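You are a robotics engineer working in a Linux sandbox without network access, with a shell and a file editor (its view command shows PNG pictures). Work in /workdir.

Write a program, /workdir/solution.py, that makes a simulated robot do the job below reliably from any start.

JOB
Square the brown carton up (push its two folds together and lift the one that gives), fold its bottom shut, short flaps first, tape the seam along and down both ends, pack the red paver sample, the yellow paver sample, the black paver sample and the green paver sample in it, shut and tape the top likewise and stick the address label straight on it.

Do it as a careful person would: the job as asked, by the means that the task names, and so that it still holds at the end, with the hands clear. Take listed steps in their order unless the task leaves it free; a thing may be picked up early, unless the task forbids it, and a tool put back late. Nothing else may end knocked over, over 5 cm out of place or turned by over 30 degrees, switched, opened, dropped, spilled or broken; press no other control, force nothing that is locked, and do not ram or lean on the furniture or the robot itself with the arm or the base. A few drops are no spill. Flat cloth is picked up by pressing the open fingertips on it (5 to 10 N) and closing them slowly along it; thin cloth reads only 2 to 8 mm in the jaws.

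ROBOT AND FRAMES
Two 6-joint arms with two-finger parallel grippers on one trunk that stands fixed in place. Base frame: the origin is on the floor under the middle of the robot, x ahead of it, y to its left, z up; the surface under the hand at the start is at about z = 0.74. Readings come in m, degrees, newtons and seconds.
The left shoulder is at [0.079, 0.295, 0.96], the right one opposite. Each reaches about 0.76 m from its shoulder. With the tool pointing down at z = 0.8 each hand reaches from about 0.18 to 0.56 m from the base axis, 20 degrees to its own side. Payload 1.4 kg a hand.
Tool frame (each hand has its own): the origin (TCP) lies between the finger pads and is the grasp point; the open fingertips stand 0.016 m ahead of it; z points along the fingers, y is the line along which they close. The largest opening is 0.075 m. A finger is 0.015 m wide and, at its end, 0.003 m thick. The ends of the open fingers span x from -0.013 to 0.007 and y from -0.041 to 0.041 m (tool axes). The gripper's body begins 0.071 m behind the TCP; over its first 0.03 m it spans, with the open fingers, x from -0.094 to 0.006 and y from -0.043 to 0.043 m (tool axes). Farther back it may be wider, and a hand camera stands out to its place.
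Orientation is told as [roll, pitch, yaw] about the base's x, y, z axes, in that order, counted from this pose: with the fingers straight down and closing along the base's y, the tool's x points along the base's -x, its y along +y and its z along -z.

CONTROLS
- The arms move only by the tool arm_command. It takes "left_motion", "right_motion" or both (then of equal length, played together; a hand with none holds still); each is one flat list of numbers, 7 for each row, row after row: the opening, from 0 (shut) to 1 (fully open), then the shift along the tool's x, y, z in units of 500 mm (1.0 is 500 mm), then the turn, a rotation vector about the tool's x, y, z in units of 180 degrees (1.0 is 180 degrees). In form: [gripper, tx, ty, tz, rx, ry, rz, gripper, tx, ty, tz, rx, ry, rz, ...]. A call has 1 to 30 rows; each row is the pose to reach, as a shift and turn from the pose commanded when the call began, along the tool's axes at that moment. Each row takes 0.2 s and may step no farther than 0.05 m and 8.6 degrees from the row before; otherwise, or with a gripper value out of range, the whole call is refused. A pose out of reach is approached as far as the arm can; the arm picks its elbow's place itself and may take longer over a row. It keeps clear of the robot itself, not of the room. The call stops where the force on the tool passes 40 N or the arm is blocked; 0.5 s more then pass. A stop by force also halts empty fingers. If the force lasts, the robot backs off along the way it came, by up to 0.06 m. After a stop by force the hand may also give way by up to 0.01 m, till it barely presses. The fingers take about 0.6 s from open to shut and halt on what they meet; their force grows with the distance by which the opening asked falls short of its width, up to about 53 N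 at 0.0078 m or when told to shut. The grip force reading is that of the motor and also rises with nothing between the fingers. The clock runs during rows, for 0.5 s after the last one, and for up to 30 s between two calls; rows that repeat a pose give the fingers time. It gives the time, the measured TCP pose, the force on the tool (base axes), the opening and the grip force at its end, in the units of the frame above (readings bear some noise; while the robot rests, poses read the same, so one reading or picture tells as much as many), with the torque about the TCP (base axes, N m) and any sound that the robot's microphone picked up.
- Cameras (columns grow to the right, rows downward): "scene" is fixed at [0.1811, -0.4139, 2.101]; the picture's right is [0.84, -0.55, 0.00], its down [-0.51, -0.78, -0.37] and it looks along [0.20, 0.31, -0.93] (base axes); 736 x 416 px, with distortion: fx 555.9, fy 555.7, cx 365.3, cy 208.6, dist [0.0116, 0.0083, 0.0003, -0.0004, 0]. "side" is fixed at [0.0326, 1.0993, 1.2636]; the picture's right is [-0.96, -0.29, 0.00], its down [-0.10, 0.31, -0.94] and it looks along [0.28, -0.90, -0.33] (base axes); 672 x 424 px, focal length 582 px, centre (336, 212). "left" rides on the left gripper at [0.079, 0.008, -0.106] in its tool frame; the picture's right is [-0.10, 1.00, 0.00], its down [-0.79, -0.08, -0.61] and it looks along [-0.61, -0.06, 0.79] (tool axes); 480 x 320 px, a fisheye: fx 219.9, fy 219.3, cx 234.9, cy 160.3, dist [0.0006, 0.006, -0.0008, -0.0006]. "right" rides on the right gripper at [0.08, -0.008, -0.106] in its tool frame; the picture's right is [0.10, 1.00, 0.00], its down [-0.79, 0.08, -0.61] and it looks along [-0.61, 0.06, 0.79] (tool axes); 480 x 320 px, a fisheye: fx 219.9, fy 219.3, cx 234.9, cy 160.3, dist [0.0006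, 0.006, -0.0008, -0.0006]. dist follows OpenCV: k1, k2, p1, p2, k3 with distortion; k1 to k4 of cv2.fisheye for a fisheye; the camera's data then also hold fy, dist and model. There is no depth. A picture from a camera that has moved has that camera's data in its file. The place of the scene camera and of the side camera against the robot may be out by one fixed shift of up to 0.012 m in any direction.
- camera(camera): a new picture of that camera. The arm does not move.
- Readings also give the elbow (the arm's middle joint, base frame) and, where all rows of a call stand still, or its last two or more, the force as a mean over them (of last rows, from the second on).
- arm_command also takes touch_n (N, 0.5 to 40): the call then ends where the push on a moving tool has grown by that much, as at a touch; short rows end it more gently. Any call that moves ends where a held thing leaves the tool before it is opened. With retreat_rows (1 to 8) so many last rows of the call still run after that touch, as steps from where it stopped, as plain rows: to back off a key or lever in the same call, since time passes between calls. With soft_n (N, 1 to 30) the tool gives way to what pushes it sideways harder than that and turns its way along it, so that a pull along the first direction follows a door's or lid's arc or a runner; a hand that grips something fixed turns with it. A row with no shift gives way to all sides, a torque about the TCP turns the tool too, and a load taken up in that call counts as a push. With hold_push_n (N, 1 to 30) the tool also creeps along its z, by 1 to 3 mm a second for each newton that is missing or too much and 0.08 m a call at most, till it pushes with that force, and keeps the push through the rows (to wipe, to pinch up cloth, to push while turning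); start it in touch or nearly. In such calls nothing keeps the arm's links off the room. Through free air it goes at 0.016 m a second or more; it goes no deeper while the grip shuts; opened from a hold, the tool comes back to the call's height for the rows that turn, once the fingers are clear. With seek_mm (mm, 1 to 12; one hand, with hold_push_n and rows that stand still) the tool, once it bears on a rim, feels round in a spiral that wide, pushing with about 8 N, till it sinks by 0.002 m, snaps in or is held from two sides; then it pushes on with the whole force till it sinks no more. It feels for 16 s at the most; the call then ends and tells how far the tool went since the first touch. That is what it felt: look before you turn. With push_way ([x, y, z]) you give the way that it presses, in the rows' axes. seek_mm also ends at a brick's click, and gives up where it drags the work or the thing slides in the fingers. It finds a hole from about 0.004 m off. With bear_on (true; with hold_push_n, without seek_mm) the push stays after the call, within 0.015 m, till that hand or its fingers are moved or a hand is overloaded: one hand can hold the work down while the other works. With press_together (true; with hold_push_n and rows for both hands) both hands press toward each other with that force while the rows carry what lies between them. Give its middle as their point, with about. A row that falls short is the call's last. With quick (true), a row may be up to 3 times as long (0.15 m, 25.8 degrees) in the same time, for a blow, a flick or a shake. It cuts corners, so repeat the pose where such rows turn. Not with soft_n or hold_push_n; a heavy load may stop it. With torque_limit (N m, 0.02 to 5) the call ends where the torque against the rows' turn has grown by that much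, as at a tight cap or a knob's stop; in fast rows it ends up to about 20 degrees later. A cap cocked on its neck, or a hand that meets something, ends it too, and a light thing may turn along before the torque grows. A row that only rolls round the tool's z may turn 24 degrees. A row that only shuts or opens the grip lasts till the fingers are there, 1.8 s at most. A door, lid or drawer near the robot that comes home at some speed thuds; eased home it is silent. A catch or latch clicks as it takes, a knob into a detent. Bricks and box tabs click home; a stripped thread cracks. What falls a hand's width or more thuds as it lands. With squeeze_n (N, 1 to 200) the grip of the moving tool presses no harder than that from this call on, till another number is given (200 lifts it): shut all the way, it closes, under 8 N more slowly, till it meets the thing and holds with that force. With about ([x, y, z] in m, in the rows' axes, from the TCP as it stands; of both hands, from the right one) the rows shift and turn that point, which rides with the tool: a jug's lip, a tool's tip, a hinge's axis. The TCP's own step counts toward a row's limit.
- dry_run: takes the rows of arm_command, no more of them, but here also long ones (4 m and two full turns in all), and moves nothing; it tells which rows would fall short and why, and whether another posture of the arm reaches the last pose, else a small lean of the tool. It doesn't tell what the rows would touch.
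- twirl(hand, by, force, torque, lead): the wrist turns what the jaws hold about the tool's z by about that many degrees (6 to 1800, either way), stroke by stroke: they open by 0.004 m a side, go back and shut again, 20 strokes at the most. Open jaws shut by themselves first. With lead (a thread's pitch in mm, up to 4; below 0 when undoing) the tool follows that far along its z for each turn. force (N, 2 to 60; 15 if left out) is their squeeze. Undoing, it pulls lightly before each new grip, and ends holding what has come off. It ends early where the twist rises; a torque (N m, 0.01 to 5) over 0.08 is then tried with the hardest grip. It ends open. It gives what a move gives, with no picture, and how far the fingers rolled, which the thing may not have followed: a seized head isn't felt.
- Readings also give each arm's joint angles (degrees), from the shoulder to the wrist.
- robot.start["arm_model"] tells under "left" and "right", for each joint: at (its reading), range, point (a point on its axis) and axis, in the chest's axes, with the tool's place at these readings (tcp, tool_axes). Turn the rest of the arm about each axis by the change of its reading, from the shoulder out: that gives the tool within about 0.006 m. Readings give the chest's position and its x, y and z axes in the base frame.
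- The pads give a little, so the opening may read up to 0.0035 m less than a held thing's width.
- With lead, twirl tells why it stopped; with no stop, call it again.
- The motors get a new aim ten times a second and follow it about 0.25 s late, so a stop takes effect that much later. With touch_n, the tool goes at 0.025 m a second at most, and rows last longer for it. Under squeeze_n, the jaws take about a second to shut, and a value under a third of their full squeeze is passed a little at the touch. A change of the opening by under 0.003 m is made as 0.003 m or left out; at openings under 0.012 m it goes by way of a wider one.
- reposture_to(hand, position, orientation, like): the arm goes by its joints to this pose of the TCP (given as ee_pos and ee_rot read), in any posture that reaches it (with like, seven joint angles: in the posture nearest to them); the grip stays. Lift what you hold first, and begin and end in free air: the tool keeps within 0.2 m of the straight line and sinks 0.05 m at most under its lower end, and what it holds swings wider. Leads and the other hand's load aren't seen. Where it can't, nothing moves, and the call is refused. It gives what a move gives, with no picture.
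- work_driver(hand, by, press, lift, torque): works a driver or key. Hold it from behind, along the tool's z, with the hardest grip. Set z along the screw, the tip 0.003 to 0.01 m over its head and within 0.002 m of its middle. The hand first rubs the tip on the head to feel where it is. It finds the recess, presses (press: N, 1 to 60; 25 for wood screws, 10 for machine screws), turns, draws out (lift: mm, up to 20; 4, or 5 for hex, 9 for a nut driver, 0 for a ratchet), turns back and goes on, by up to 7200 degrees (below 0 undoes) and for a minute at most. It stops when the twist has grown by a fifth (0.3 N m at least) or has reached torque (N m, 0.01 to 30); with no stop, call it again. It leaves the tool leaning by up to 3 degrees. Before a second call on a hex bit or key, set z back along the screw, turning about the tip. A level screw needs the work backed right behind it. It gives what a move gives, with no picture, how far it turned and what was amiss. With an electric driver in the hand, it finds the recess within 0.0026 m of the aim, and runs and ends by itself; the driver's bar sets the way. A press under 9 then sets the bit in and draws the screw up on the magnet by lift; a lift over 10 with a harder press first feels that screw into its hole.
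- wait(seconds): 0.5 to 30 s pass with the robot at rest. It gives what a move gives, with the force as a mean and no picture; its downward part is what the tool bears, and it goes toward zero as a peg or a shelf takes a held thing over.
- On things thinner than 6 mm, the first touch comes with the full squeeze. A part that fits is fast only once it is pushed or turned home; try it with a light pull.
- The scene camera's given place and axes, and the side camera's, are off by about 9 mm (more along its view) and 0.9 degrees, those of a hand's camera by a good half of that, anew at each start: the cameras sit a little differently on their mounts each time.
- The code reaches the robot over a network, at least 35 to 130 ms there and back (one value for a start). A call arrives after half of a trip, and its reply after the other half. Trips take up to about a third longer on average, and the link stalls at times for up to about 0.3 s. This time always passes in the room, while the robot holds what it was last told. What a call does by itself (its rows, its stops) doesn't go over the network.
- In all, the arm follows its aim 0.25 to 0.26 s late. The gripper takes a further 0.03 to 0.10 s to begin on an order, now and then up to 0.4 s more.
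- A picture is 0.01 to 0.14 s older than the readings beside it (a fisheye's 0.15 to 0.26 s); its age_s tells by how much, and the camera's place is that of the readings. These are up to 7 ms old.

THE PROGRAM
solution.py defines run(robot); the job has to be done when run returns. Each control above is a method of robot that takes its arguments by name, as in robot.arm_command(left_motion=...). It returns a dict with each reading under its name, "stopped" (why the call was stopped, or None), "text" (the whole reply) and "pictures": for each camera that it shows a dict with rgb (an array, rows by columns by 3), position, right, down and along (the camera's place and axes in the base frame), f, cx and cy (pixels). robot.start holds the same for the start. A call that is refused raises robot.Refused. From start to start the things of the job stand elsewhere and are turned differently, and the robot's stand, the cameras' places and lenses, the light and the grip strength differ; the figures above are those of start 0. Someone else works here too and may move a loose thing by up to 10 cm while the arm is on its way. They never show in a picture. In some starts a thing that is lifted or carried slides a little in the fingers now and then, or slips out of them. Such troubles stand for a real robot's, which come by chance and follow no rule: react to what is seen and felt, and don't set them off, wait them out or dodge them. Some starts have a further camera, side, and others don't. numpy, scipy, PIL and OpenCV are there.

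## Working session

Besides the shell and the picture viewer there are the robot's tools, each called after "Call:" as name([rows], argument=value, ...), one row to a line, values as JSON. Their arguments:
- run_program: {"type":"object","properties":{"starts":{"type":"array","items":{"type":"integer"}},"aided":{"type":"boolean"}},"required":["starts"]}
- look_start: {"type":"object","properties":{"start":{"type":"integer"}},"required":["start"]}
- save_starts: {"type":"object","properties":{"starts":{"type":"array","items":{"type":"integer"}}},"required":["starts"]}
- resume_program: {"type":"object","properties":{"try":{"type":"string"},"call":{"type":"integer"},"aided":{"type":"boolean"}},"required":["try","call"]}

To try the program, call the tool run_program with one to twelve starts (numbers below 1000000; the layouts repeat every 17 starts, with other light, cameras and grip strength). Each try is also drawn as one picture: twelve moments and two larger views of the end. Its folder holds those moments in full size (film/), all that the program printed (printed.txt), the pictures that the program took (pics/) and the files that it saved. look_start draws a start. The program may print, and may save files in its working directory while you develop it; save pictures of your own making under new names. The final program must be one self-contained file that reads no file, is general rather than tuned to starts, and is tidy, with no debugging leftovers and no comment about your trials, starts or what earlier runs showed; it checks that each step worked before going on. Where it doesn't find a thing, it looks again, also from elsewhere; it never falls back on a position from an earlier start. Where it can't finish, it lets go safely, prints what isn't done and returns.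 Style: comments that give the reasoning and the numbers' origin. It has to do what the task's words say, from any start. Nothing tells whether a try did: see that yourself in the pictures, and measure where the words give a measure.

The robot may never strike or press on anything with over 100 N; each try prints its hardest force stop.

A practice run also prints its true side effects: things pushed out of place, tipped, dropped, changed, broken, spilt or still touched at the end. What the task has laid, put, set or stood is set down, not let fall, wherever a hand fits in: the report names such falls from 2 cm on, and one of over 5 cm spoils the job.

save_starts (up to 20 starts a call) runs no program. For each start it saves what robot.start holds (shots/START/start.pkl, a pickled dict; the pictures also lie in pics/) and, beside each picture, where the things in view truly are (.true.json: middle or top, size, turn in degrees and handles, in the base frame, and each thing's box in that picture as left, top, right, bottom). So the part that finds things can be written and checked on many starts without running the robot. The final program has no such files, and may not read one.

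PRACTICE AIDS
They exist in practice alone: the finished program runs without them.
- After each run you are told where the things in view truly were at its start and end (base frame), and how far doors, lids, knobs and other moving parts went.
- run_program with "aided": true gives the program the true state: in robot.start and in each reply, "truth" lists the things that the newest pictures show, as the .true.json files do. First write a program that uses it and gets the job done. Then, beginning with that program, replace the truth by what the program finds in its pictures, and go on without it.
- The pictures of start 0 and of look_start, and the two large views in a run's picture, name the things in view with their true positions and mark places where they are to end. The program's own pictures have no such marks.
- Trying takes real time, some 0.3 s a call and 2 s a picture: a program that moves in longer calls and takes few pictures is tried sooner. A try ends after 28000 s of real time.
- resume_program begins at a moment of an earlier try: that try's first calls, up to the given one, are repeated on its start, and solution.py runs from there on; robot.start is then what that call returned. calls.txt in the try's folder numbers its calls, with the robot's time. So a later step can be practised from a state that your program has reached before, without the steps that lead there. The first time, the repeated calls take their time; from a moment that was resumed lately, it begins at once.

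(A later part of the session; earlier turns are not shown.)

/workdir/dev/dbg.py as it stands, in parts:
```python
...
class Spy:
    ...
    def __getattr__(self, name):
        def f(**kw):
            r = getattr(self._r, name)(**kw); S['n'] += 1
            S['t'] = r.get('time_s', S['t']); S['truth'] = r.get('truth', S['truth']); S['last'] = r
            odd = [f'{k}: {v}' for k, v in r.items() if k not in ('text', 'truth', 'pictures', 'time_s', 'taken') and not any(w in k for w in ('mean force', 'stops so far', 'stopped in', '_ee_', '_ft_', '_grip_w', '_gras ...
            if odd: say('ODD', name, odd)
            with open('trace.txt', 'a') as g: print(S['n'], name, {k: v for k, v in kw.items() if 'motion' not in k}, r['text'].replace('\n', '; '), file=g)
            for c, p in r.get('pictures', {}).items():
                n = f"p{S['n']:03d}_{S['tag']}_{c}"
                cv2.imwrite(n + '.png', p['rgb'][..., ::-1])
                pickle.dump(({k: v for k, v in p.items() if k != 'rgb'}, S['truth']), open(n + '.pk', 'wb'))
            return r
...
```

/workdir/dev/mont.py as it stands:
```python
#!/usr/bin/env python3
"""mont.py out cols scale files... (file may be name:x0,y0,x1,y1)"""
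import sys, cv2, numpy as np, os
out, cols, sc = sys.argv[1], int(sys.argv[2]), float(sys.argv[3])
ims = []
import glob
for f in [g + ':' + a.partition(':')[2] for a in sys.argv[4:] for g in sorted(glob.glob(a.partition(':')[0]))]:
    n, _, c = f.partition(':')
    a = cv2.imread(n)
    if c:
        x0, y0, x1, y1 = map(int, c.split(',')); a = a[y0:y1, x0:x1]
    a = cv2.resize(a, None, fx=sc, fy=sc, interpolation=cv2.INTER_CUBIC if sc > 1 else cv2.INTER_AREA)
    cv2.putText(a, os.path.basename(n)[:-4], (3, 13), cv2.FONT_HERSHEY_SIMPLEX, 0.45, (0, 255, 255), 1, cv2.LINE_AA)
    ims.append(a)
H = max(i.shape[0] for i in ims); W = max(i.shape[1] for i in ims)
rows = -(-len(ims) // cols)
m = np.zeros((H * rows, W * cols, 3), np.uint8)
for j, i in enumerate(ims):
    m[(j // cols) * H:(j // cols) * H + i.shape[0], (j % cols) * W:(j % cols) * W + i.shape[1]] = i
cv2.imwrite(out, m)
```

```bash
cd /workdir; for s in 95 100; do python dev/show.py 082_start$s "STEP 2" 200 | grep "slide_carton:5\(16\|20\)\|SEE carton" | cut -c1-190 | sed 's/stopped in //; s/the force on the tool passed its limit//' | awk '/SEE/{if(!p)print; p=1; next}{p=0; print}'; done
```

```text
[72|127] SEE carton True (0.352 -0.136 -76) err[7, -6]), 0, 'tilt', 0) share 0.99
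[79|147] slide_carton:516 l e[27 -2 8] F[-5 6 3] r e[-2 -7 -2] F[3 0 3]
[80|148] slide_carton:520 l e[3 -5 3] F[-2 0 2] r e[3 -3 2] F[-2 0 1]
[82|150] SEE carton True (0.358 -0.162 -71) err[9, -8]), 0, 'tilt', 0) share 0.97
[88|163] slide_carton:516 l e[36 4 9] F[-1 0 1] r e[-29 -1 -3] F[-3 1 4]
[89|165] slide_carton:520 l e[5 -6 5] F[1 -2 1] r e[-2 0 7] F[-9 1 2]
[91|166] SEE carton True (0.371 -0.208 -67) err[8, -7]), -1, 'tilt', 0) share 0.90
[98|184] slide_carton:516 l e[0 0 0] F[0 -2 0] r e[0 0 0] F[-3 3 1] STOP row 7 (left hand):  at 40 N (the readings
[100|185] SEE carton True (0.370 -0.207 -66) err[7, -6]), 0, 'tilt', 0) share 1.00
[108|198] slide_carton:516 l e[11 -8 20] F[-2 2 2] r e[-6 17 0] F[-4 3 2]
[109|200] slide_carton:520 l e[-4 2 -6] F[0 0 -2] r e[1 -2 7] F[-4 2 1]
[111|202] SEE carton True (0.363 -0.201 -64) err[7, -6]), 0, 'tilt', 0) share 0.99
[117|211] slide_carton:516 l e[13 -8 15] F[-1 1 2] r e[-16 19 -2] F[-5 4 2]
[118|213] slide_carton:520 l e[-3 2 -6] F[-1 0 -1] r e[3 -2 8] F[-10 5 3]
[120|215] SEE carton True (0.362 -0.200 -64) err[7, -5]), 0, 'tilt', 0) share 1.00
[126|225] slide_carton:516 l e[11 -7 13] F[-1 1 2] r e[-22 19 -3] F[-8 3 5]
[127|226] slide_carton:520 l e[-4 2 -7] F[0 1 -3] r e[2 -2 7] F[-4 2 1]
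[129|228] SEE carton True (0.362 -0.200 -64) err[7, -5]), 0, 'tilt', 0) share 1.00
[135|236] slide_carton:516 l e[0 0 0] F[-2 4 3] r e[0 0 0] F[-6 3 2] STOP row 9 (left hand):  at 40 N (the readings
[137|238] SEE carton True (0.363 -0.200 -64) err[8, -5]), 0, 'tilt', 0) share 0.99
[145|246] slide_carton:516 l e[0 0 0] F[0 0 0] r e[0 0 0] F[-4 4 0] STOP row 7 (left hand):  at 40 N (the readings
[147|247] SEE carton True (0.363 -0.200 -64) err[8, -5]), 0, 'tilt', 0) share 0.99
[155|258] slide_carton:516 l e[16 -11 21] F[-1 0 1] r e[-8 13 -2] F[-2 2 2]
[156|260] slide_carton:520 l e[-2 2 -6] F[1 -2 -2] r e[2 -1 7] F[0 0 1]
[158|262] SEE carton True (0.362 -0.200 -64) err[7, -5]), 0, 'tilt', 0) share 1.00
[164|269] slide_carton:516 l e[0 0 0] F[2 -2 0] r e[0 0 0] F[-5 4 2] STOP row 8 (left hand):  at 40 N (the readings
[94|179] SEE carton True (0.391 -0.216 -10) err[0, 1]), 0, 'tilt', 0) share 1.00
[101|208] slide_carton:516 l e[14 -7 0] F[2 -2 -1] r e[0 16 3] F[0 1 2]
[102|209] slide_carton:520 l e[3 -3 -2] F[0 -2 -2] r e[1 3 4] F[0 0 1]
[104|211] SEE carton True (0.422 -0.220 -40) err[0, 1]), 1, 'tilt', 0) share 0.95
[110|229] slide_carton:516 l e[-1 -3 0] F[0 6 1] r e[-4 3 -2] F[-4 -4 -1]
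[111|231] slide_carton:520 l e[1 -2 6] F[4 -5 0] r e[-1 1 -1] F[0 -2 -2]
[113|233] SEE carton True (0.391 -0.232 -50) err[-1, 1]), 0, 'tilt', 0) share 1.00
[119|248] slide_carton:516 l e[0 0 0] F[0 -1 -1] r e[0 0 0] F[4 -4 1] STOP row 7 (left hand):  at 40 N (the readings
[121|250] SEE carton True (0.392 -0.233 -50) err[0, 0]), 0, 'tilt', 0) share 0.99
[129|262] slide_carton:516 l e[12 -8 18] F[-1 2 2] r e[-7 18 -4] F[2 0 0]
[130|264] slide_carton:520 l e[2 -5 5] F[1 -1 0] r e[1 1 7] F[0 0 0]
[132|266] SEE carton True (0.379 -0.206 -56) err[-1, -1]), 0, 'tilt', 0) share 1.00
[139|282] slide_carton:516 l e[0 0 0] F[3 -2 -2] r e[0 0 0] F[-3 2 1] STOP row 8 (left hand):  at 40 N (the readings
[141|283] SEE carton True (0.378 -0.205 -56) err[-2, 0]), 0, 'tilt', 0) share 1.00
[149|295] slide_carton:516 l e[14 -10 23] F[-1 1 2] r e[-8 17 -3] F[0 2 2]
[150|297] slide_carton:520 l e[-2 -1 -3] F[2 -2 -2] r e[1 -1 7] F[-4 2 2]
[152|299] SEE carton True (0.378 -0.204 -56) err[-1, 0]), 0, 'tilt', 0) share 1.00
[158|310] slide_carton:516 l e[13 -8 20] F[-1 1 1] r e[-9 22 -3] F[1 3 3]
[159|312] slide_carton:520 l e[-1 0 -4] F[1 -1 -2] r e[2 1 9] F[-1 0 1]
[161|313] SEE carton True (0.378 -0.205 -56) err[-1, 0]), 1, 'tilt', 0) share 1.00
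[167|322] slide_carton:516 l e[0 0 0] F[2 0 1] r e[0 0 0] F[-4 3 2] STOP row 8 (left hand):  at 40 N (the readings
[169|324] SEE carton True (0.378 -0.205 -56) err[-1, 0]), 1, 'tilt', 0) share 1.00
[177|335] slide_carton:516 l e[12 -9 21] F[-1 2 2] r e[-9 20 -3] F[0 0 1]
[178|337] slide_carton:520 l e[-1 0 -4] F[1 -1 -2] r e[2 -1 9] F[-2 1 2]
[180|339] SEE carton True (0.378 -0.205 -56) err[-1, 0]), 1, 'tilt', 0) share 1.00
[186|348] slide_carton:516 l e[0 0 0] F[0 1 0] r e[0 0 0] F[-3 1 0] STOP row 7 (left hand):  at 40 N (the readings
```

```bash
cd /workdir; for s in 85 86 87 88 89 90 92 98 99 101; do echo == $s; python dev/show.py 082_start$s "STEP 2" 200 | grep "slide_carton:516" | cut -c1-120 | sed 's/stopped in //; s/the force on the tool passed its limit//; s/slide_carton:516//' ; done
```

```text
== 85
[103|195]  l e[-12 -1 -3] F[-5 2 4] r e[2 -2 -2] F[6 2 1]
[127|248]  l e[0 0 0] F[1 -1 0] r e[0 0 0] F[-6 2 2] STOP row 7 (left hand): the force on the
[153|304]  l e[-3 4 -4] F[-8 8 4] r e[3 -10 2] F[-2 4 3]
[176|352]  l e[-11 -17 9] F[-1 1 2] r e[-10 12 -2] F[-1 2 2]
[185|369]  l e[-6 -4 1] F[-2 4 3] r e[1 -3 1] F[1 -4 2]
[208|417]  l e[-5 -3 0] F[-2 4 3] r e[-5 -7 -2] F[0 -3 2]
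[231|465]  l e[-4 -3 0] F[0 4 2] r e[-3 -6 -1] F[0 -2 3]
[254|512]  l e[0 0 0] F[2 -1 0] r e[0 0 0] F[-1 0 1] STOP row 8 (left hand): the force on the
[264|525]  l e[-2 -22 21] F[-2 0 1] r e[-5 13 -4] F[-2 1 5]
[273|539]  l e[-4 -6 3] F[-1 4 3] r e[-1 -4 0] F[2 -3 3]
== 86
[102|181]  l e[0 0 0] F[1 -2 -1] r e[0 0 0] F[2 0 1] STOP row 8 (left hand): the force on the
[112|195]  l e[-8 -9 3] F[1 0 -1] r e[13 19 8] F[-5 0 4]
[135|236]  l e[6 -12 14] F[-1 1 2] r e[-9 7 -1] F[-4 2 2]
[158|278]  l e[7 -12 15] F[-2 0 3] r e[-15 15 -1] F[0 0 2]
[181|323]  l e[5 -37 18] F[-1 3 1] r e[-16 24 -1] F[-4 4 4]
[191|345]  l e[0 0 0] F[0 0 0] r e[0 0 0] F[-4 -1 1] STOP row 11 (left hand): the force on th
[202|366]  l e[0 0 0] F[0 -2 -1] r e[0 0 0] F[-5 4 2] STOP row 8 (left hand): the force on th
== 87
[103|191]  l e[0 0 0] F[0 -1 -1] r e[0 0 0] F[-4 2 0] STOP row 7 (left hand): the force on th
[114|212]  l e[16 2 1] F[-3 -3 0] r e[-1 -2 10] F[-2 2 3]
== 88
[80|158]  l e[0 0 0] F[2 1 0] r e[0 0 0] F[-1 -1 -1] STOP row 9 (right hand): the force on th
[90|176]  l e[0 0 0] F[0 -1 1] r e[0 0 0] F[-1 -2 2] STOP row 9 (right hand): the force on th
[101|198]  l e[-20 -26 14] F[-6 6 2] r e[-6 22 1] F[0 0 -3]
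[111|222]  l e[-1 -2 6] F[-2 7 3] r e[-2 -1 -2] F[-4 -4 -1]
[120|237]  l e[-27 -27 7] F[2 -1 1] r e[-4 12 1] F[-1 1 -4]
[129|253]  l e[0 0 0] F[0 -1 -2] r e[0 0 0] F[0 0 0] STOP row 7 (right hand): the force on th
[139|268]  l e[15 -13 28] F[-2 0 2] r e[-3 20 -2] F[3 -1 2]
== 89
[83|156]  l e[1 10 -3] F[-7 2 2] r e[4 -4 5] F[0 1 3]
== 90
[99|174]  l e[11 -1 3] F[-1 3 1] r e[10 8 6] F[0 -1 3]
== 92
[82|149]  l e[0 0 0] F[2 -2 0] r e[0 0 0] F[3 1 0] STOP row 8 (left hand): the force on the t
[92|162]  l e[19 -7 15] F[-1 1 2] r e[15 13 7] F[-3 -3 4]
[101|184]  l e[5 4 1] F[-5 2 3] r e[10 -5 6] F[1 1 3]
== 98
[100|181]  l e[0 0 0] F[0 -1 1] r e[0 0 0] F[3 5 2] STOP row 8 (left hand): the force on the 
[111|198]  l e[-4 -8 -2] F[1 1 -2] r e[5 27 -1] F[-6 -2 2]
== 99
[119|243]  l e[4 -9 14] F[-5 2 4] r e[-2 28 -3] F[9 -2 1]
[128|255]  l e[0 0 0] F[1 0 -1] r e[0 0 0] F[-8 4 2] STOP row 8 (left hand): the force on the
[138|270]  l e[6 -10 16] F[-1 1 1] r e[-5 21 -2] F[7 -2 2]
[147|287]  l e[4 -7 9] F[0 0 2] r e[-7 10 -3] F[4 -3 3]
[156|302]  l e[0 0 0] F[2 -2 0] r e[0 0 0] F[-5 0 1] STOP row 9 (left hand): the force on the
[166|316]  l e[8 2 0] F[-2 2 1] r e[5 8 2] F[0 -2 3]
== 101
[103|198]  l e[0 0 0] F[1 -3 -2] r e[0 0 0] F[-6 3 1] STOP row 7 (left hand): the force on th
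[113|216]  l e[-7 -3 5] F[-9 10 2] r e[4 0 2] F[5 0 1]
[165|316]  l e[-13 -4 3] F[-8 2 2] r e[7 -7 -2] F[1 3 2]
[189|364]  l e[2 -10 11] F[-1 2 2] r e[-7 1 -3] F[1 -1 1]
[226|431]  l e[8 -13 17] F[-1 1 1] r e[-12 19 -3] F[1 1 2]
```

```bash
cd /workdir; grep -h -o "stopped in row 7 (left hand): the force.\{0,300\}" runs/082_start95/trace.txt | head -2
```

```text
stopped in row 7 (left hand): the force on the tool passed its limit at 40 N (the readings are from after the stop); the commanded pose is now the measured one
stopped in row 7 (left hand): the force on the tool passed its limit at 40 N (the readings are from after the stop); the commanded pose is now the measured one
```

```bash
cd /workdir; python dev/show.py 082_start90 "STEP 6" 45 | cut -c1-210 | grep -v "take:28[357]\|ODD"; python dev/show.py 082_start90 "STEP 1" 200 | sed '/STEP 2/,$d' | grep "SEE gun" | cut -c1-150
```

```text
/workdir/runs/082_start90
[192|347] === STEP 6 tape the bottom
[193|354] take:278 l e[-8 2 -5] F[-2 -1 18] w49.6 r e[-2 -1 3] F[-1 0 1] w52.2
[195|354] SEE gun True (0.421 -0.459 54) err[-5, 4]), 0, 'tilt', 0) share 0.98
[196|355] take:282 l e[-8 2 -5] F[-2 0 19] w49.6 r e[0 -2 0] F[-2 0 1] w52.2
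[202|364] take:288 l e[-8 2 -5] F[-2 1 20] w49.6 r e[1 -1 2] F[-1 0 1] w21.9
[203|366] take:293 l e[-8 2 -5] F[-2 0 18] w49.6 r e[-1 0 -4] F[1 0 -5] w21.9
[204|373] roll_right_half:837 l e[-8 2 -5] F[-2 0 19] w49.6 r e[-1 1 -2] F[4 3 -3] w21.9
[206|373] FIT see_box:169 guess (.400 -.139 -59) got (.398 -.140 -59) [-. 9.] share .96 true None ([.333, -.185, .864], -58.0, 90)
[207|375] roll_right_half:839 l e[-8 2 -5] F[-1 0 18] w49.6 r e[1 0 -4] F[2 2 -4] w21.9
[208|376] roll_right_half:840 l e[-8 2 -5] F[-2 0 20] w49.6 r e[2 1 -3] F[2 2 -3] w21.9
[209|378] roll_right_half:840 l e[-8 2 -5] F[-2 0 19] w49.6 r e[0 1 -4] F[2 2 -4] w21.9
[210|380] roll_right_half:841 l e[-8 2 -5] F[-3 0 18] w49.6 r e[1 0 -5] F[6 1 -6] w21.9 rip
[211|382] roll_right_half:842 l e[-8 2 -5] F[-2 -1 18] w49.6 r e[2 0 -8] F[-2 -1 -7] w21.9
[212|384] roll_right_half:843 l e[-8 2 -5] F[-2 1 19] w49.6 r e[0 0 -7] F[1 1 -6] w21.9
[213|385] roll_right_half:843 l e[-8 2 -5] F[-2 0 19] w49.6 r e[2 0 -7] F[2 1 -3] w21.9
[214|391] roll_right_half:844 l e[-8 2 -5] F[-3 1 19] w49.4 r e[2 0 -2] F[1 1 2] w21.9 rip, rip
[215|394] lay_strip:885 l e[0 -2 -3] F[3 0 2] w49.6 r e[1 0 -2] F[1 0 2] w21.9
[216|400] roll_left_half:860 l e[-1 0 -6] F[-1 -1 18] r e[1 0 -2] F[1 0 2] w21.9
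[217|406] roll_left_half:863 l e[-1 0 -7] F[0 -2 18] r e[2 0 -1] F[1 0 2] w21.9 rip, rip, rip, rip
[218|408] roll_left_half:864 l e[-1 1 -7] F[0 -1 18] r e[6 -2 -1] F[4 -3 -7] w21.9
[219|412] roll_left_half:865 l e[-1 1 -7] F[1 0 18] r e[2 -1 3] F[-4 -2 -4] w21.9 rip, rip
[220|414] roll_left_half:866 l e[-1 1 -7] F[1 -2 18] r e[1 -2 0] F[3 -2 -3] w21.9
[221|417] roll_left_half:868 l e[0 -1 -6] F[1 2 0]
[222|422] roll_left_half:869 l e[1 -2 0] F[-1 1 1]
[223|426] roll_left_half:871 r e[-4 1 -7] F[-1 1 -5] w21.9 snap
[224|426] FIT see_box:169 guess (.398 -.140 -59) got (.399 -.139 -58) [-. 9.] share .99 true None ([.336, -.184, .864], -58.0, 90)
[226|436] put:310 EXC the right hand lost its load
[227|438] tape:897 r e[0 0 1] F[1 0 0] w64.2
[228|440] tape:897 r e[-4 1 -1] F[0 0 0] w64.2
[230|441] SEE gun True (0.554 -0.473 103) None share 0.93
[230|441] v): |  
[234|441] end real 1011
[76|132] SEE gun True (0.556 -0.497 -4) err[-3, 5]), 1, 'tilt', 0) share 0.97
[90|153] SEE gun True (0.422 -0.459 54) err[-5, 4]), 0, 'tilt', 0) share 0.98 |  
```

```bash
cd /workdir; python dev/show.py 082_start87 "STEP 12" 90 | cut -c1-230 | grep -v "ODD" | head -64
```

```text
/workdir/runs/082_start87
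[402|764] === STEP 12 fold the top shut short
[403|766] SR:659 l e[0 -1 -9] F[0 0 -1] w52.7
[405|766] FIT see_box:169 guess (.409 -.129 -49) got (.407 -.127 -49) [-. 92.] share .98 true None ([.461, -.08, .79], -48.0, 90)
[406|768] pinch_flap:643 l e[-1 -1 0] F[-1 0 0] w52.7
[407|770] pinch_flap:644 l e[-1 -1 0] F[-1 2 0] w2.5
[408|775] SR:665 r e[0 0 -6] F[0 1 -1]
[409|776] SR:666 r e[-3 -2 -5] F[1 1 0]
[410|778] SR:666 r e[2 2 -3] F[2 1 0]
[411|780] SR:667 r e[8 -1 -2] F[5 0 2]
[412|782] SR:669 r e[25 5 5] F[3 -1 4]
[413|784] SR:671 r e[0 -1 3] F[-3 -3 -1]
[414|786] SR:665 r e[0 -1 -6] F[1 2 -1]
[415|788] SR:666 r e[-3 -3 -6] F[0 0 -1]
[416|789] SR:666 r e[0 -1 -4] F[-2 0 -2]
[417|792] SR:667 r e[-6 -6 -7] F[7 2 3]
[418|794] SR:669 r e[1 -3 3] F[2 -1 6]
[419|795] SR:671 r e[0 -3 3] F[-1 -1 1]
[420|798] SR:677 r e[0 -1 -2] F[0 0 0] w71.0
[421|800] press_right_flap:685 r e[-1 -6 -2] F[-2 -2 6] w71.2
[422|802] press_right_flap:692 r e[-1 -5 -2] F[0 0 5] w46.5
[423|803] SR:679 l e[-1 0 0] F[-2 0 0] w22.5 r e[-1 -5 -2] F[0 1 5] w46.5
[424|804] SR:680 l e[0 1 -4] F[2 -1 1] w22.5 r e[-2 -5 -2] F[-2 0 4] w46.5
[425|808] SL:698 l e[-3 -1 -4] F[0 0 0] r e[-2 -5 -2] F[0 -1 5] w46.5
[426|808] FIT see_box:169 guess (.409 -.130 -49) got (.408 -.130 -48) [-. 9.] share 1.00 true None ([.46, -.079, .79], -48.0, 90)
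[427|810] SL:701 l e[-3 0 -2] F[1 0 -1] r e[-2 -5 -2] F[0 -1 5] w46.5
[428|812] SL:702 l e[-1 -1 -1] F[-2 0 0] r e[-2 -5 -2] F[0 0 6] w46.5
[429|813] SL:702 l e[-2 0 -1] F[0 0 1] r e[-2 -5 -2] F[-1 1 5] w46.5
[430|815] SL:705 l e[-3 -1 -1] F[-4 0 0] r e[-3 -5 -1] F[4 1 6] w46.2
[431|816] SL:705 l e[-3 -1 -1] F[-8 -1 2] r e[-8 -5 -2] F[4 2 6] w46.2
[432|818] SL:705 l e[-4 -1 -3] F[-7 0 1] r e[-8 -5 -2] F[5 1 6] w46.2
[433|819] SL:705 l e[-2 -1 -1] F[-2 -1 3] r e[-6 -5 -2] F[3 2 5] w46.2
[434|821] SL:705 l e[2 -1 3] F[-1 -1 3] r e[-5 -5 -2] F[2 2 6] w46.5
[435|823] SL:705 l e[-6 0 -9] F[1 0 3] r e[-4 -6 -2] F[0 1 6] w46.5
[436|825] SL:709 l e[1 1 -4] F[1 1 0] r e[-4 -6 -2] F[-2 1 6] w46.5 |  rbf90 fbf90 Kbf90 rtf102 ltf58
[438|826] checkpoint 13 call 438 real 1629
[438|826] === STEP 13 fold the top shut long
[439|830] bend_near_flap:726 l e[3 0 -2] F[2 0 -1] w59.5 r e[-4 -6 -2] F[0 1 6] w46.5
[441|830] FIT see_box:169 guess (.408 -.130 -48) got (.402 -.126 -48) [-2. 9.] share .99 true None ([.46, -.079, .79], -48.0, 90)
[442|833] bend_near_flap:728 l e[-1 0 -1] F[-1 0 -1] w59.5 r e[-4 -6 -2] F[-1 1 5] w46.5
[443|835] bend_near_flap:730 l e[0 0 0] F[-2 1 7] w40.5 r e[-4 -6 -3] F[-1 1 6] w46.5 STOP left hand out of reach, approached as far as the arm can: row 6 (row 6: the arm would meet
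[444|836] bend_near_flap:731 l e[0 0 0] F[2 -3 4] w40.5 r e[-4 -6 -3] F[0 1 5] w46.5 STOP left hand out of reach, approached as far as the arm can: row 4 (row 4: the arm would meet
[445|836] FIT see_box:169 guess (.402 -.126 -48) got (.405 -.128 -49) [-. 9.] share .99 true (.405 -.133 -48) ([.46, -.079, .79], -48.0, 9
[446|838] bend_near_flap:736 l e[0 0 0] F[1 -2 7] w40.5 r e[-4 -6 -3] F[-2 0 5] w46.5 STOP left hand out of reach, approached as far as the arm can: row 3 (row 3: the arm would meet
[447|840] bend_near_flap:726 l e[2 -1 -2] F[3 0 0] w59.5 r e[-4 -6 -3] F[-1 0 5] w46.5
[449|840] FIT see_box:169 guess (.405 -.128 -49) got (.402 -.127 -49) [-2. 9.] share .99 true None ([.46, -.08, .79], -48.0, 90)
[450|842] bend_near_flap:728 l e[0 -1 -2] F[0 1 0] w59.5 r e[-4 -6 -3] F[-1 1 5] w46.5
[451|844] bend_near_flap:730 l e[0 0 0] F[0 0 8] w40.5 r e[-4 -6 -3] F[-1 0 6] w46.5 STOP left hand out of reach, approached as far as the arm can: row 6 (row 6: the arm would meet
[452|846] bend_near_flap:731 l e[0 0 0] F[5 -1 4] w40.5 r e[-4 -6 -3] F[-1 0 5] w46.5 STOP left hand out of reach, approached as far as the arm can: row 5 (row 5: the arm would meet
[453|846] FIT see_box:169 guess (.402 -.127 -49) got (.404 -.127 -49) [-. 9.] share .99 true (.405 -.133 -48) ([.46, -.08, .79], -48.0, 90
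[454|847] bend_near_flap:736 l e[0 0 0] F[2 -2 8] w40.8 r e[-4 -6 -3] F[0 0 5] w46.5 STOP left hand out of reach, approached as far as the arm can: row 2 (row 2: the arm would meet
[455|849] bend_near_flap:726 l e[1 0 -5] F[-1 0 0] w59.7 r e[-4 -6 -3] F[-2 0 5] w46.5
[457|849] FIT see_box:169 guess (.404 -.127 -49) got (.401 -.125 -49) [-1. 9.] share .99 true None ([.46, -.08, .79], -48.0, 90)
[458|852] bend_near_flap:728 l e[-1 0 -2] F[0 1 1] w59.7 r e[-4 -6 -3] F[-1 0 5] w46.5
[459|853] bend_near_flap:730 l e[0 0 0] F[-3 1 8] w40.8 r e[-4 -6 -3] F[-1 1 4] w46.5 STOP left hand out of reach, approached as far as the arm can: row 6 (row 6: the arm would meet
[460|855] bend_near_flap:731 l e[0 0 0] F[3 -1 3] w40.5 r e[-4 -6 -3] F[-1 1 5] w46.5 STOP left hand out of reach, approached as far as the arm can: row 4 (row 4: the arm would meet
[461|855] FIT see_box:169 guess (.401 -.125 -49) got (.404 -.128 -49) [-1. 9.] share .99 true (.405 -.133 -48) ([.46, -.08, .79], -48.0, 90
[462|856] bend_near_flap:736 l e[0 0 0] F[0 -2 7] w40.8 r e[-4 -6 -3] F[-1 0 5] w46.5 STOP left hand out of reach, approached as far as the arm can: row 2 (row 2: the arm would meet
[463|858] bend_near_flap:726 l e[1 -1 -7] F[0 -1 -1] w59.7 r e[-4 -6 -3] F[-1 1 5] w46.5
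[465|858] FIT see_box:169 guess (.404 -.128 -49) got (.402 -.125 -49) [-1. 9.] share .99 true None ([.46, -.08, .79], -48.0, 90)
[466|861] bend_near_flap:728 l e[0 1 -3] F[-2 1 0] w59.7 r e[-4 -6 -3] F[-1 1 5] w46.5
[467|863] bend_near_flap:730 l e[0 0 0] F[-2 1 9] w40.8 r e[-4 -6 -3] F[-1 1 5] w46.5 STOP left hand out of reach, approached as far as the arm can: row 6 (row 6: the arm would meet
[468|864] bend_near_flap:731 l e[0 0 0] F[5 -2 4] w40.8 r e[-4 -6 -3] F[-1 0 5] w46.5 STOP left hand out of reach, approached as far as the arm can: row 5 (row 5: the arm would meet
[469|864] FIT see_box:169 guess (.402 -.125 -49) got (.405 -.128 -49) [-1. 9.] share .99 true (.405 -.133 -48) ([.46, -.08, .79], -48.0, 90
```

```bash
cd /workdir; grep -h -o "out of reach.\{0,260\}" runs/082_start*/trace.txt | sed 's/row [0-9]*/row N/g' | cut -c1-260 | sort | uniq -c | sort -k1nr | head; grep -c "out of reach" runs/082_start*/trace.txt; grep -n "left the tool\|slipped\|thud" runs/082_start*/trace.txt | grep -o "^[^ ]*\|stopped[^;]*\|heard[^;]*" | paste -s | fold -w 250 | head -20; python dev/show.py 082_start87 "STEP 7" 400 | grep "FIT\|STEP" | cut -c1-150 | head -16
```

```text
      1 out of reach, approached as far as the arm can: row N (row N: the arm would meet the robot's body; short by 0.005 m and 1.0 degrees); right_ee_pos: [0.4844, -0.1928, 0.8419]; right_ee_rot: [19.9, -32.3, 40.6]; right_ft_force: [-0.3, 1.4, 5.2]; right_ft_torque:
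      1 out of reach, approached as far as the arm can: row N (row N: the arm would meet the robot's body; short by 0.005 m and 1.0 degrees); right_ee_pos: [0.4844, -0.1928, 0.8419]; right_ee_rot: [20.0, -32.2, 40.5]; right_ft_force: [-0.3, 0.3, 5.3]; right_ft_torque:
      1 out of reach, approached as far as the arm can: row N (row N: the arm would meet the robot's body; short by 0.006 m and 1.0 degrees); right_ee_pos: [0.4844, -0.1928, 0.8419]; right_ee_rot: [20.0, -32.2, 40.5]; right_ft_force: [0.4, 0.5, 5.4]; right_ft_torque: 
      1 out of reach, approached as far as the arm can: row N (row N: the arm would meet the robot's body; short by 0.007 m and 1.0 degrees); right_ee_pos: [0.4844, -0.1928, 0.8419]; right_ee_rot: [19.9, -32.3, 40.6]; right_ft_force: [-0.3, 1.0, 5.4]; right_ft_torque:
      1 out of reach, approached as far as the arm can: row N (row N: the arm would meet the robot's body; short by 0.007 m and 2.0 degrees); right_ee_pos: [0.4844, -0.1928, 0.8419]; right_ee_rot: [19.9, -32.2, 40.5]; right_ft_force: [-0.5, 0.4, 4.8]; right_ft_torque:
      1 out of reach, approached as far as the arm can: row N (row N: the arm would meet the robot's body; short by 0.009 m and 2.0 degrees); right_ee_pos: [0.4845, -0.1928, 0.8419]; right_ee_rot: [19.9, -32.3, 40.6]; right_ft_force: [-0.4, 1.0, 5.3]; right_ft_torque:
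      1 out of reach, approached as far as the arm can: row N (row N: the arm would meet the robot's body; short by 0.01 m and 2.0 degrees); right_ee_pos: [0.4844, -0.1929, 0.8419]; right_ee_rot: [19.9, -32.3, 40.6]; right_ft_force: [0.2, 1.5, 5.4]; right_ft_torque: [
      1 out of reach, approached as far as the arm can: row N (row N: the arm would meet the robot's body; short by 0.011 m and 2.0 degrees); right_ee_pos: [0.4844, -0.1928, 0.8419]; right_ee_rot: [20.0, -32.2, 40.5]; right_ft_force: [-0.6, 1.1, 5.5]; right_ft_torque:
      1 out of reach, approached as far as the arm can: row N (row N: the arm would meet the robot's body; short by 0.011 m and 3.0 degrees); right_ee_pos: [0.4844, -0.1928, 0.8419]; right_ee_rot: [19.9, -32.3, 40.6]; right_ft_force: [0.7, 0.8, 5.2]; right_ft_torque: 
      1 out of reach, approached as far as the arm can: row N (row N: the arm would meet the robot's body; short by 0.012 m and 3.0 degrees); right_ee_pos: [0.4844, -0.1928, 0.8419]; right_ee_rot: [19.9, -32.3, 40.6]; right_ft_force: [-0.4, 0.7, 4.8]; right_ft_torque:
runs/082_start100/trace.txt:0
runs/082_start101/trace.txt:0
runs/082_start85/trace.txt:0
runs/082_start86/trace.txt:0
runs/082_start87/trace.txt:14
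runs/082_start88/trace.txt:0
runs/082_start89/trace.txt:0
runs/082_start90/trace.txt:0
runs/082_start92/trace.txt:0
runs/082_start95/trace.txt:0
runs/082_start98/trace.txt:0
runs/082_start99/trace.txt:0
runs/082_start85/trace.txt:66:66	stopped in row 7 (right hand): the held thing left the tool	runs/082_start86/trace.txt:66:66	stopped in row 6 (right hand): the held thing left the tool	runs/082_start86/trace.txt:569:569	st
opped in row 8 (right hand): the held thing left the tool	runs/082_start90/trace.txt:226:226	stopped in row 9 (right hand): the held thing left the tool	runs/082_start98/trace.txt:179:179	stopped in row 7 (right hand): the held th
ing left the tool
[258|516] === STEP 7 turn the carton upright
[260|516] FIT see_box:169 guess (.400 -.146 -56) got (.400 -.146 -56) [. 9.] share .99 true None ([.334, -.194, .864], -55.0, 90)
[276|562] FIT see_box:169 guess (.410 -.115 -55) got (.411 -.126 -49) [-. 9.] share .98 true None ([.466, -.077, .79], -49.0, 90)
[280|567] === STEP 8 pack the red paver
[293|583] FIT see_box:169 guess (.411 -.126 -49) got (.412 -.126 -50) [. 9.] share .98 true None ([.466, -.077, .79], -49.0, 90)
[295|588] FIT see_box:169 guess (.412 -.126 -50) got (.418 -.125 -52) [. 9.] share .99 true None ([.466, -.077, .79], -49.0, 90)
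[306|606] === STEP 9 pack the yellow paver
[317|620] FIT see_box:169 guess (.412 -.126 -50) got (.412 -.126 -50) [. 9.] share .98 true None ([.466, -.078, .79], -49.0, 90)
[319|626] FIT see_box:169 guess (.412 -.126 -50) got (.419 -.124 -51) [. 9.] share .99 true None ([.466, -.078, .79], -49.0, 90)
[330|644] === STEP 10 pack the black paver
[343|662] FIT see_box:169 guess (.412 -.126 -50) got (.409 -.129 -49) [. 9.] share .98 true (.406 -.132 -49) ([.462, -.079, .79], -49.0, 9
[345|666] FIT see_box:169 guess (.409 -.129 -49) got (.411 -.129 -50) [. 9.] share .99 true (.406 -.132 -49) ([.462, -.079, .79], -49.0, 9
[356|684] === STEP 11 pack the green paver
[390|742] FIT see_box:169 guess (.409 -.129 -49) got (.409 -.129 -49) [-1. 9.] share .97 true None ([.462, -.079, .79], -49.0, 90)
[392|747] FIT see_box:169 guess (.409 -.129 -49) got (.413 -.129 -51) [1. 9.] share .99 true (.406 -.132 -49) ([.462, -.079, .79], -49.0, 9
[402|764] === STEP 12 fold the top shut short
```

```bash
cd /workdir; python dev/show.py 082_start88 "STEP 1 " 200 | sed '/STEP 2/,$d' | grep "SEE\|put:312" | cut -c1-130; python dev/show.py 082_start88 "STEP 10" 30 | cut -c1-150; ls runs/082_start88/*fail*png; python dev/mont.py v/a.png 2 1 "runs/082_start88/*fail_scene.png" "runs/082_start90/*fail_scene.png"
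```

```text
[37|74] SEE green True (0.384 0.074 82) err[1, 0]), -2, 'tilt', 0) share 0.83
[48|100] put:312 l e[2 1 5] F[-3 1 1] w44.5
[52|103] SEE green True (0.421 0.304 147) err[1, 3]), 0, 'tilt', 0) share 0.76
[56|112] SEE gun True (0.583 -0.512 15) err[0, 3]), 1, 'tilt', 0) share 0.96
[67|130] put:312 r e[2 -3 7] F[-2 3 -2] w21.8
[71|134] SEE gun True (0.494 -0.592 24) err[0, 1]), 0, 'tilt', 0) share 0.97 |  
/workdir/runs/082_start88
[366|706] === STEP 10 pack the black paver
[367|706] SEE black True (0.300 0.270 71) err[-1, -2]), 4, 'tilt', 0) share 0.78
[368|713] take:278 l e[-3 0 -2] F[1 0 -2] w67.7
[370|713] SEE black True (0.131 0.192 72) err[-170, -80]), 5, 'tilt', 0) share 1.00
[371|713] SEE black True (0.122 0.190 70) err[-179, -82]), 3, 'tilt', 0) share 1.00
[371|713] File "/workdir/dev/job.py", line 964, in pack |  lw87 lbf90 fbf90 Kbf90
[375|713] end real 1440
runs/082_start88/p372_fail_scene.png
runs/082_start88/p373_fail_side.png
runs/082_start88/p374_fail_left.png
runs/082_start88/p375_fail_right.png
```

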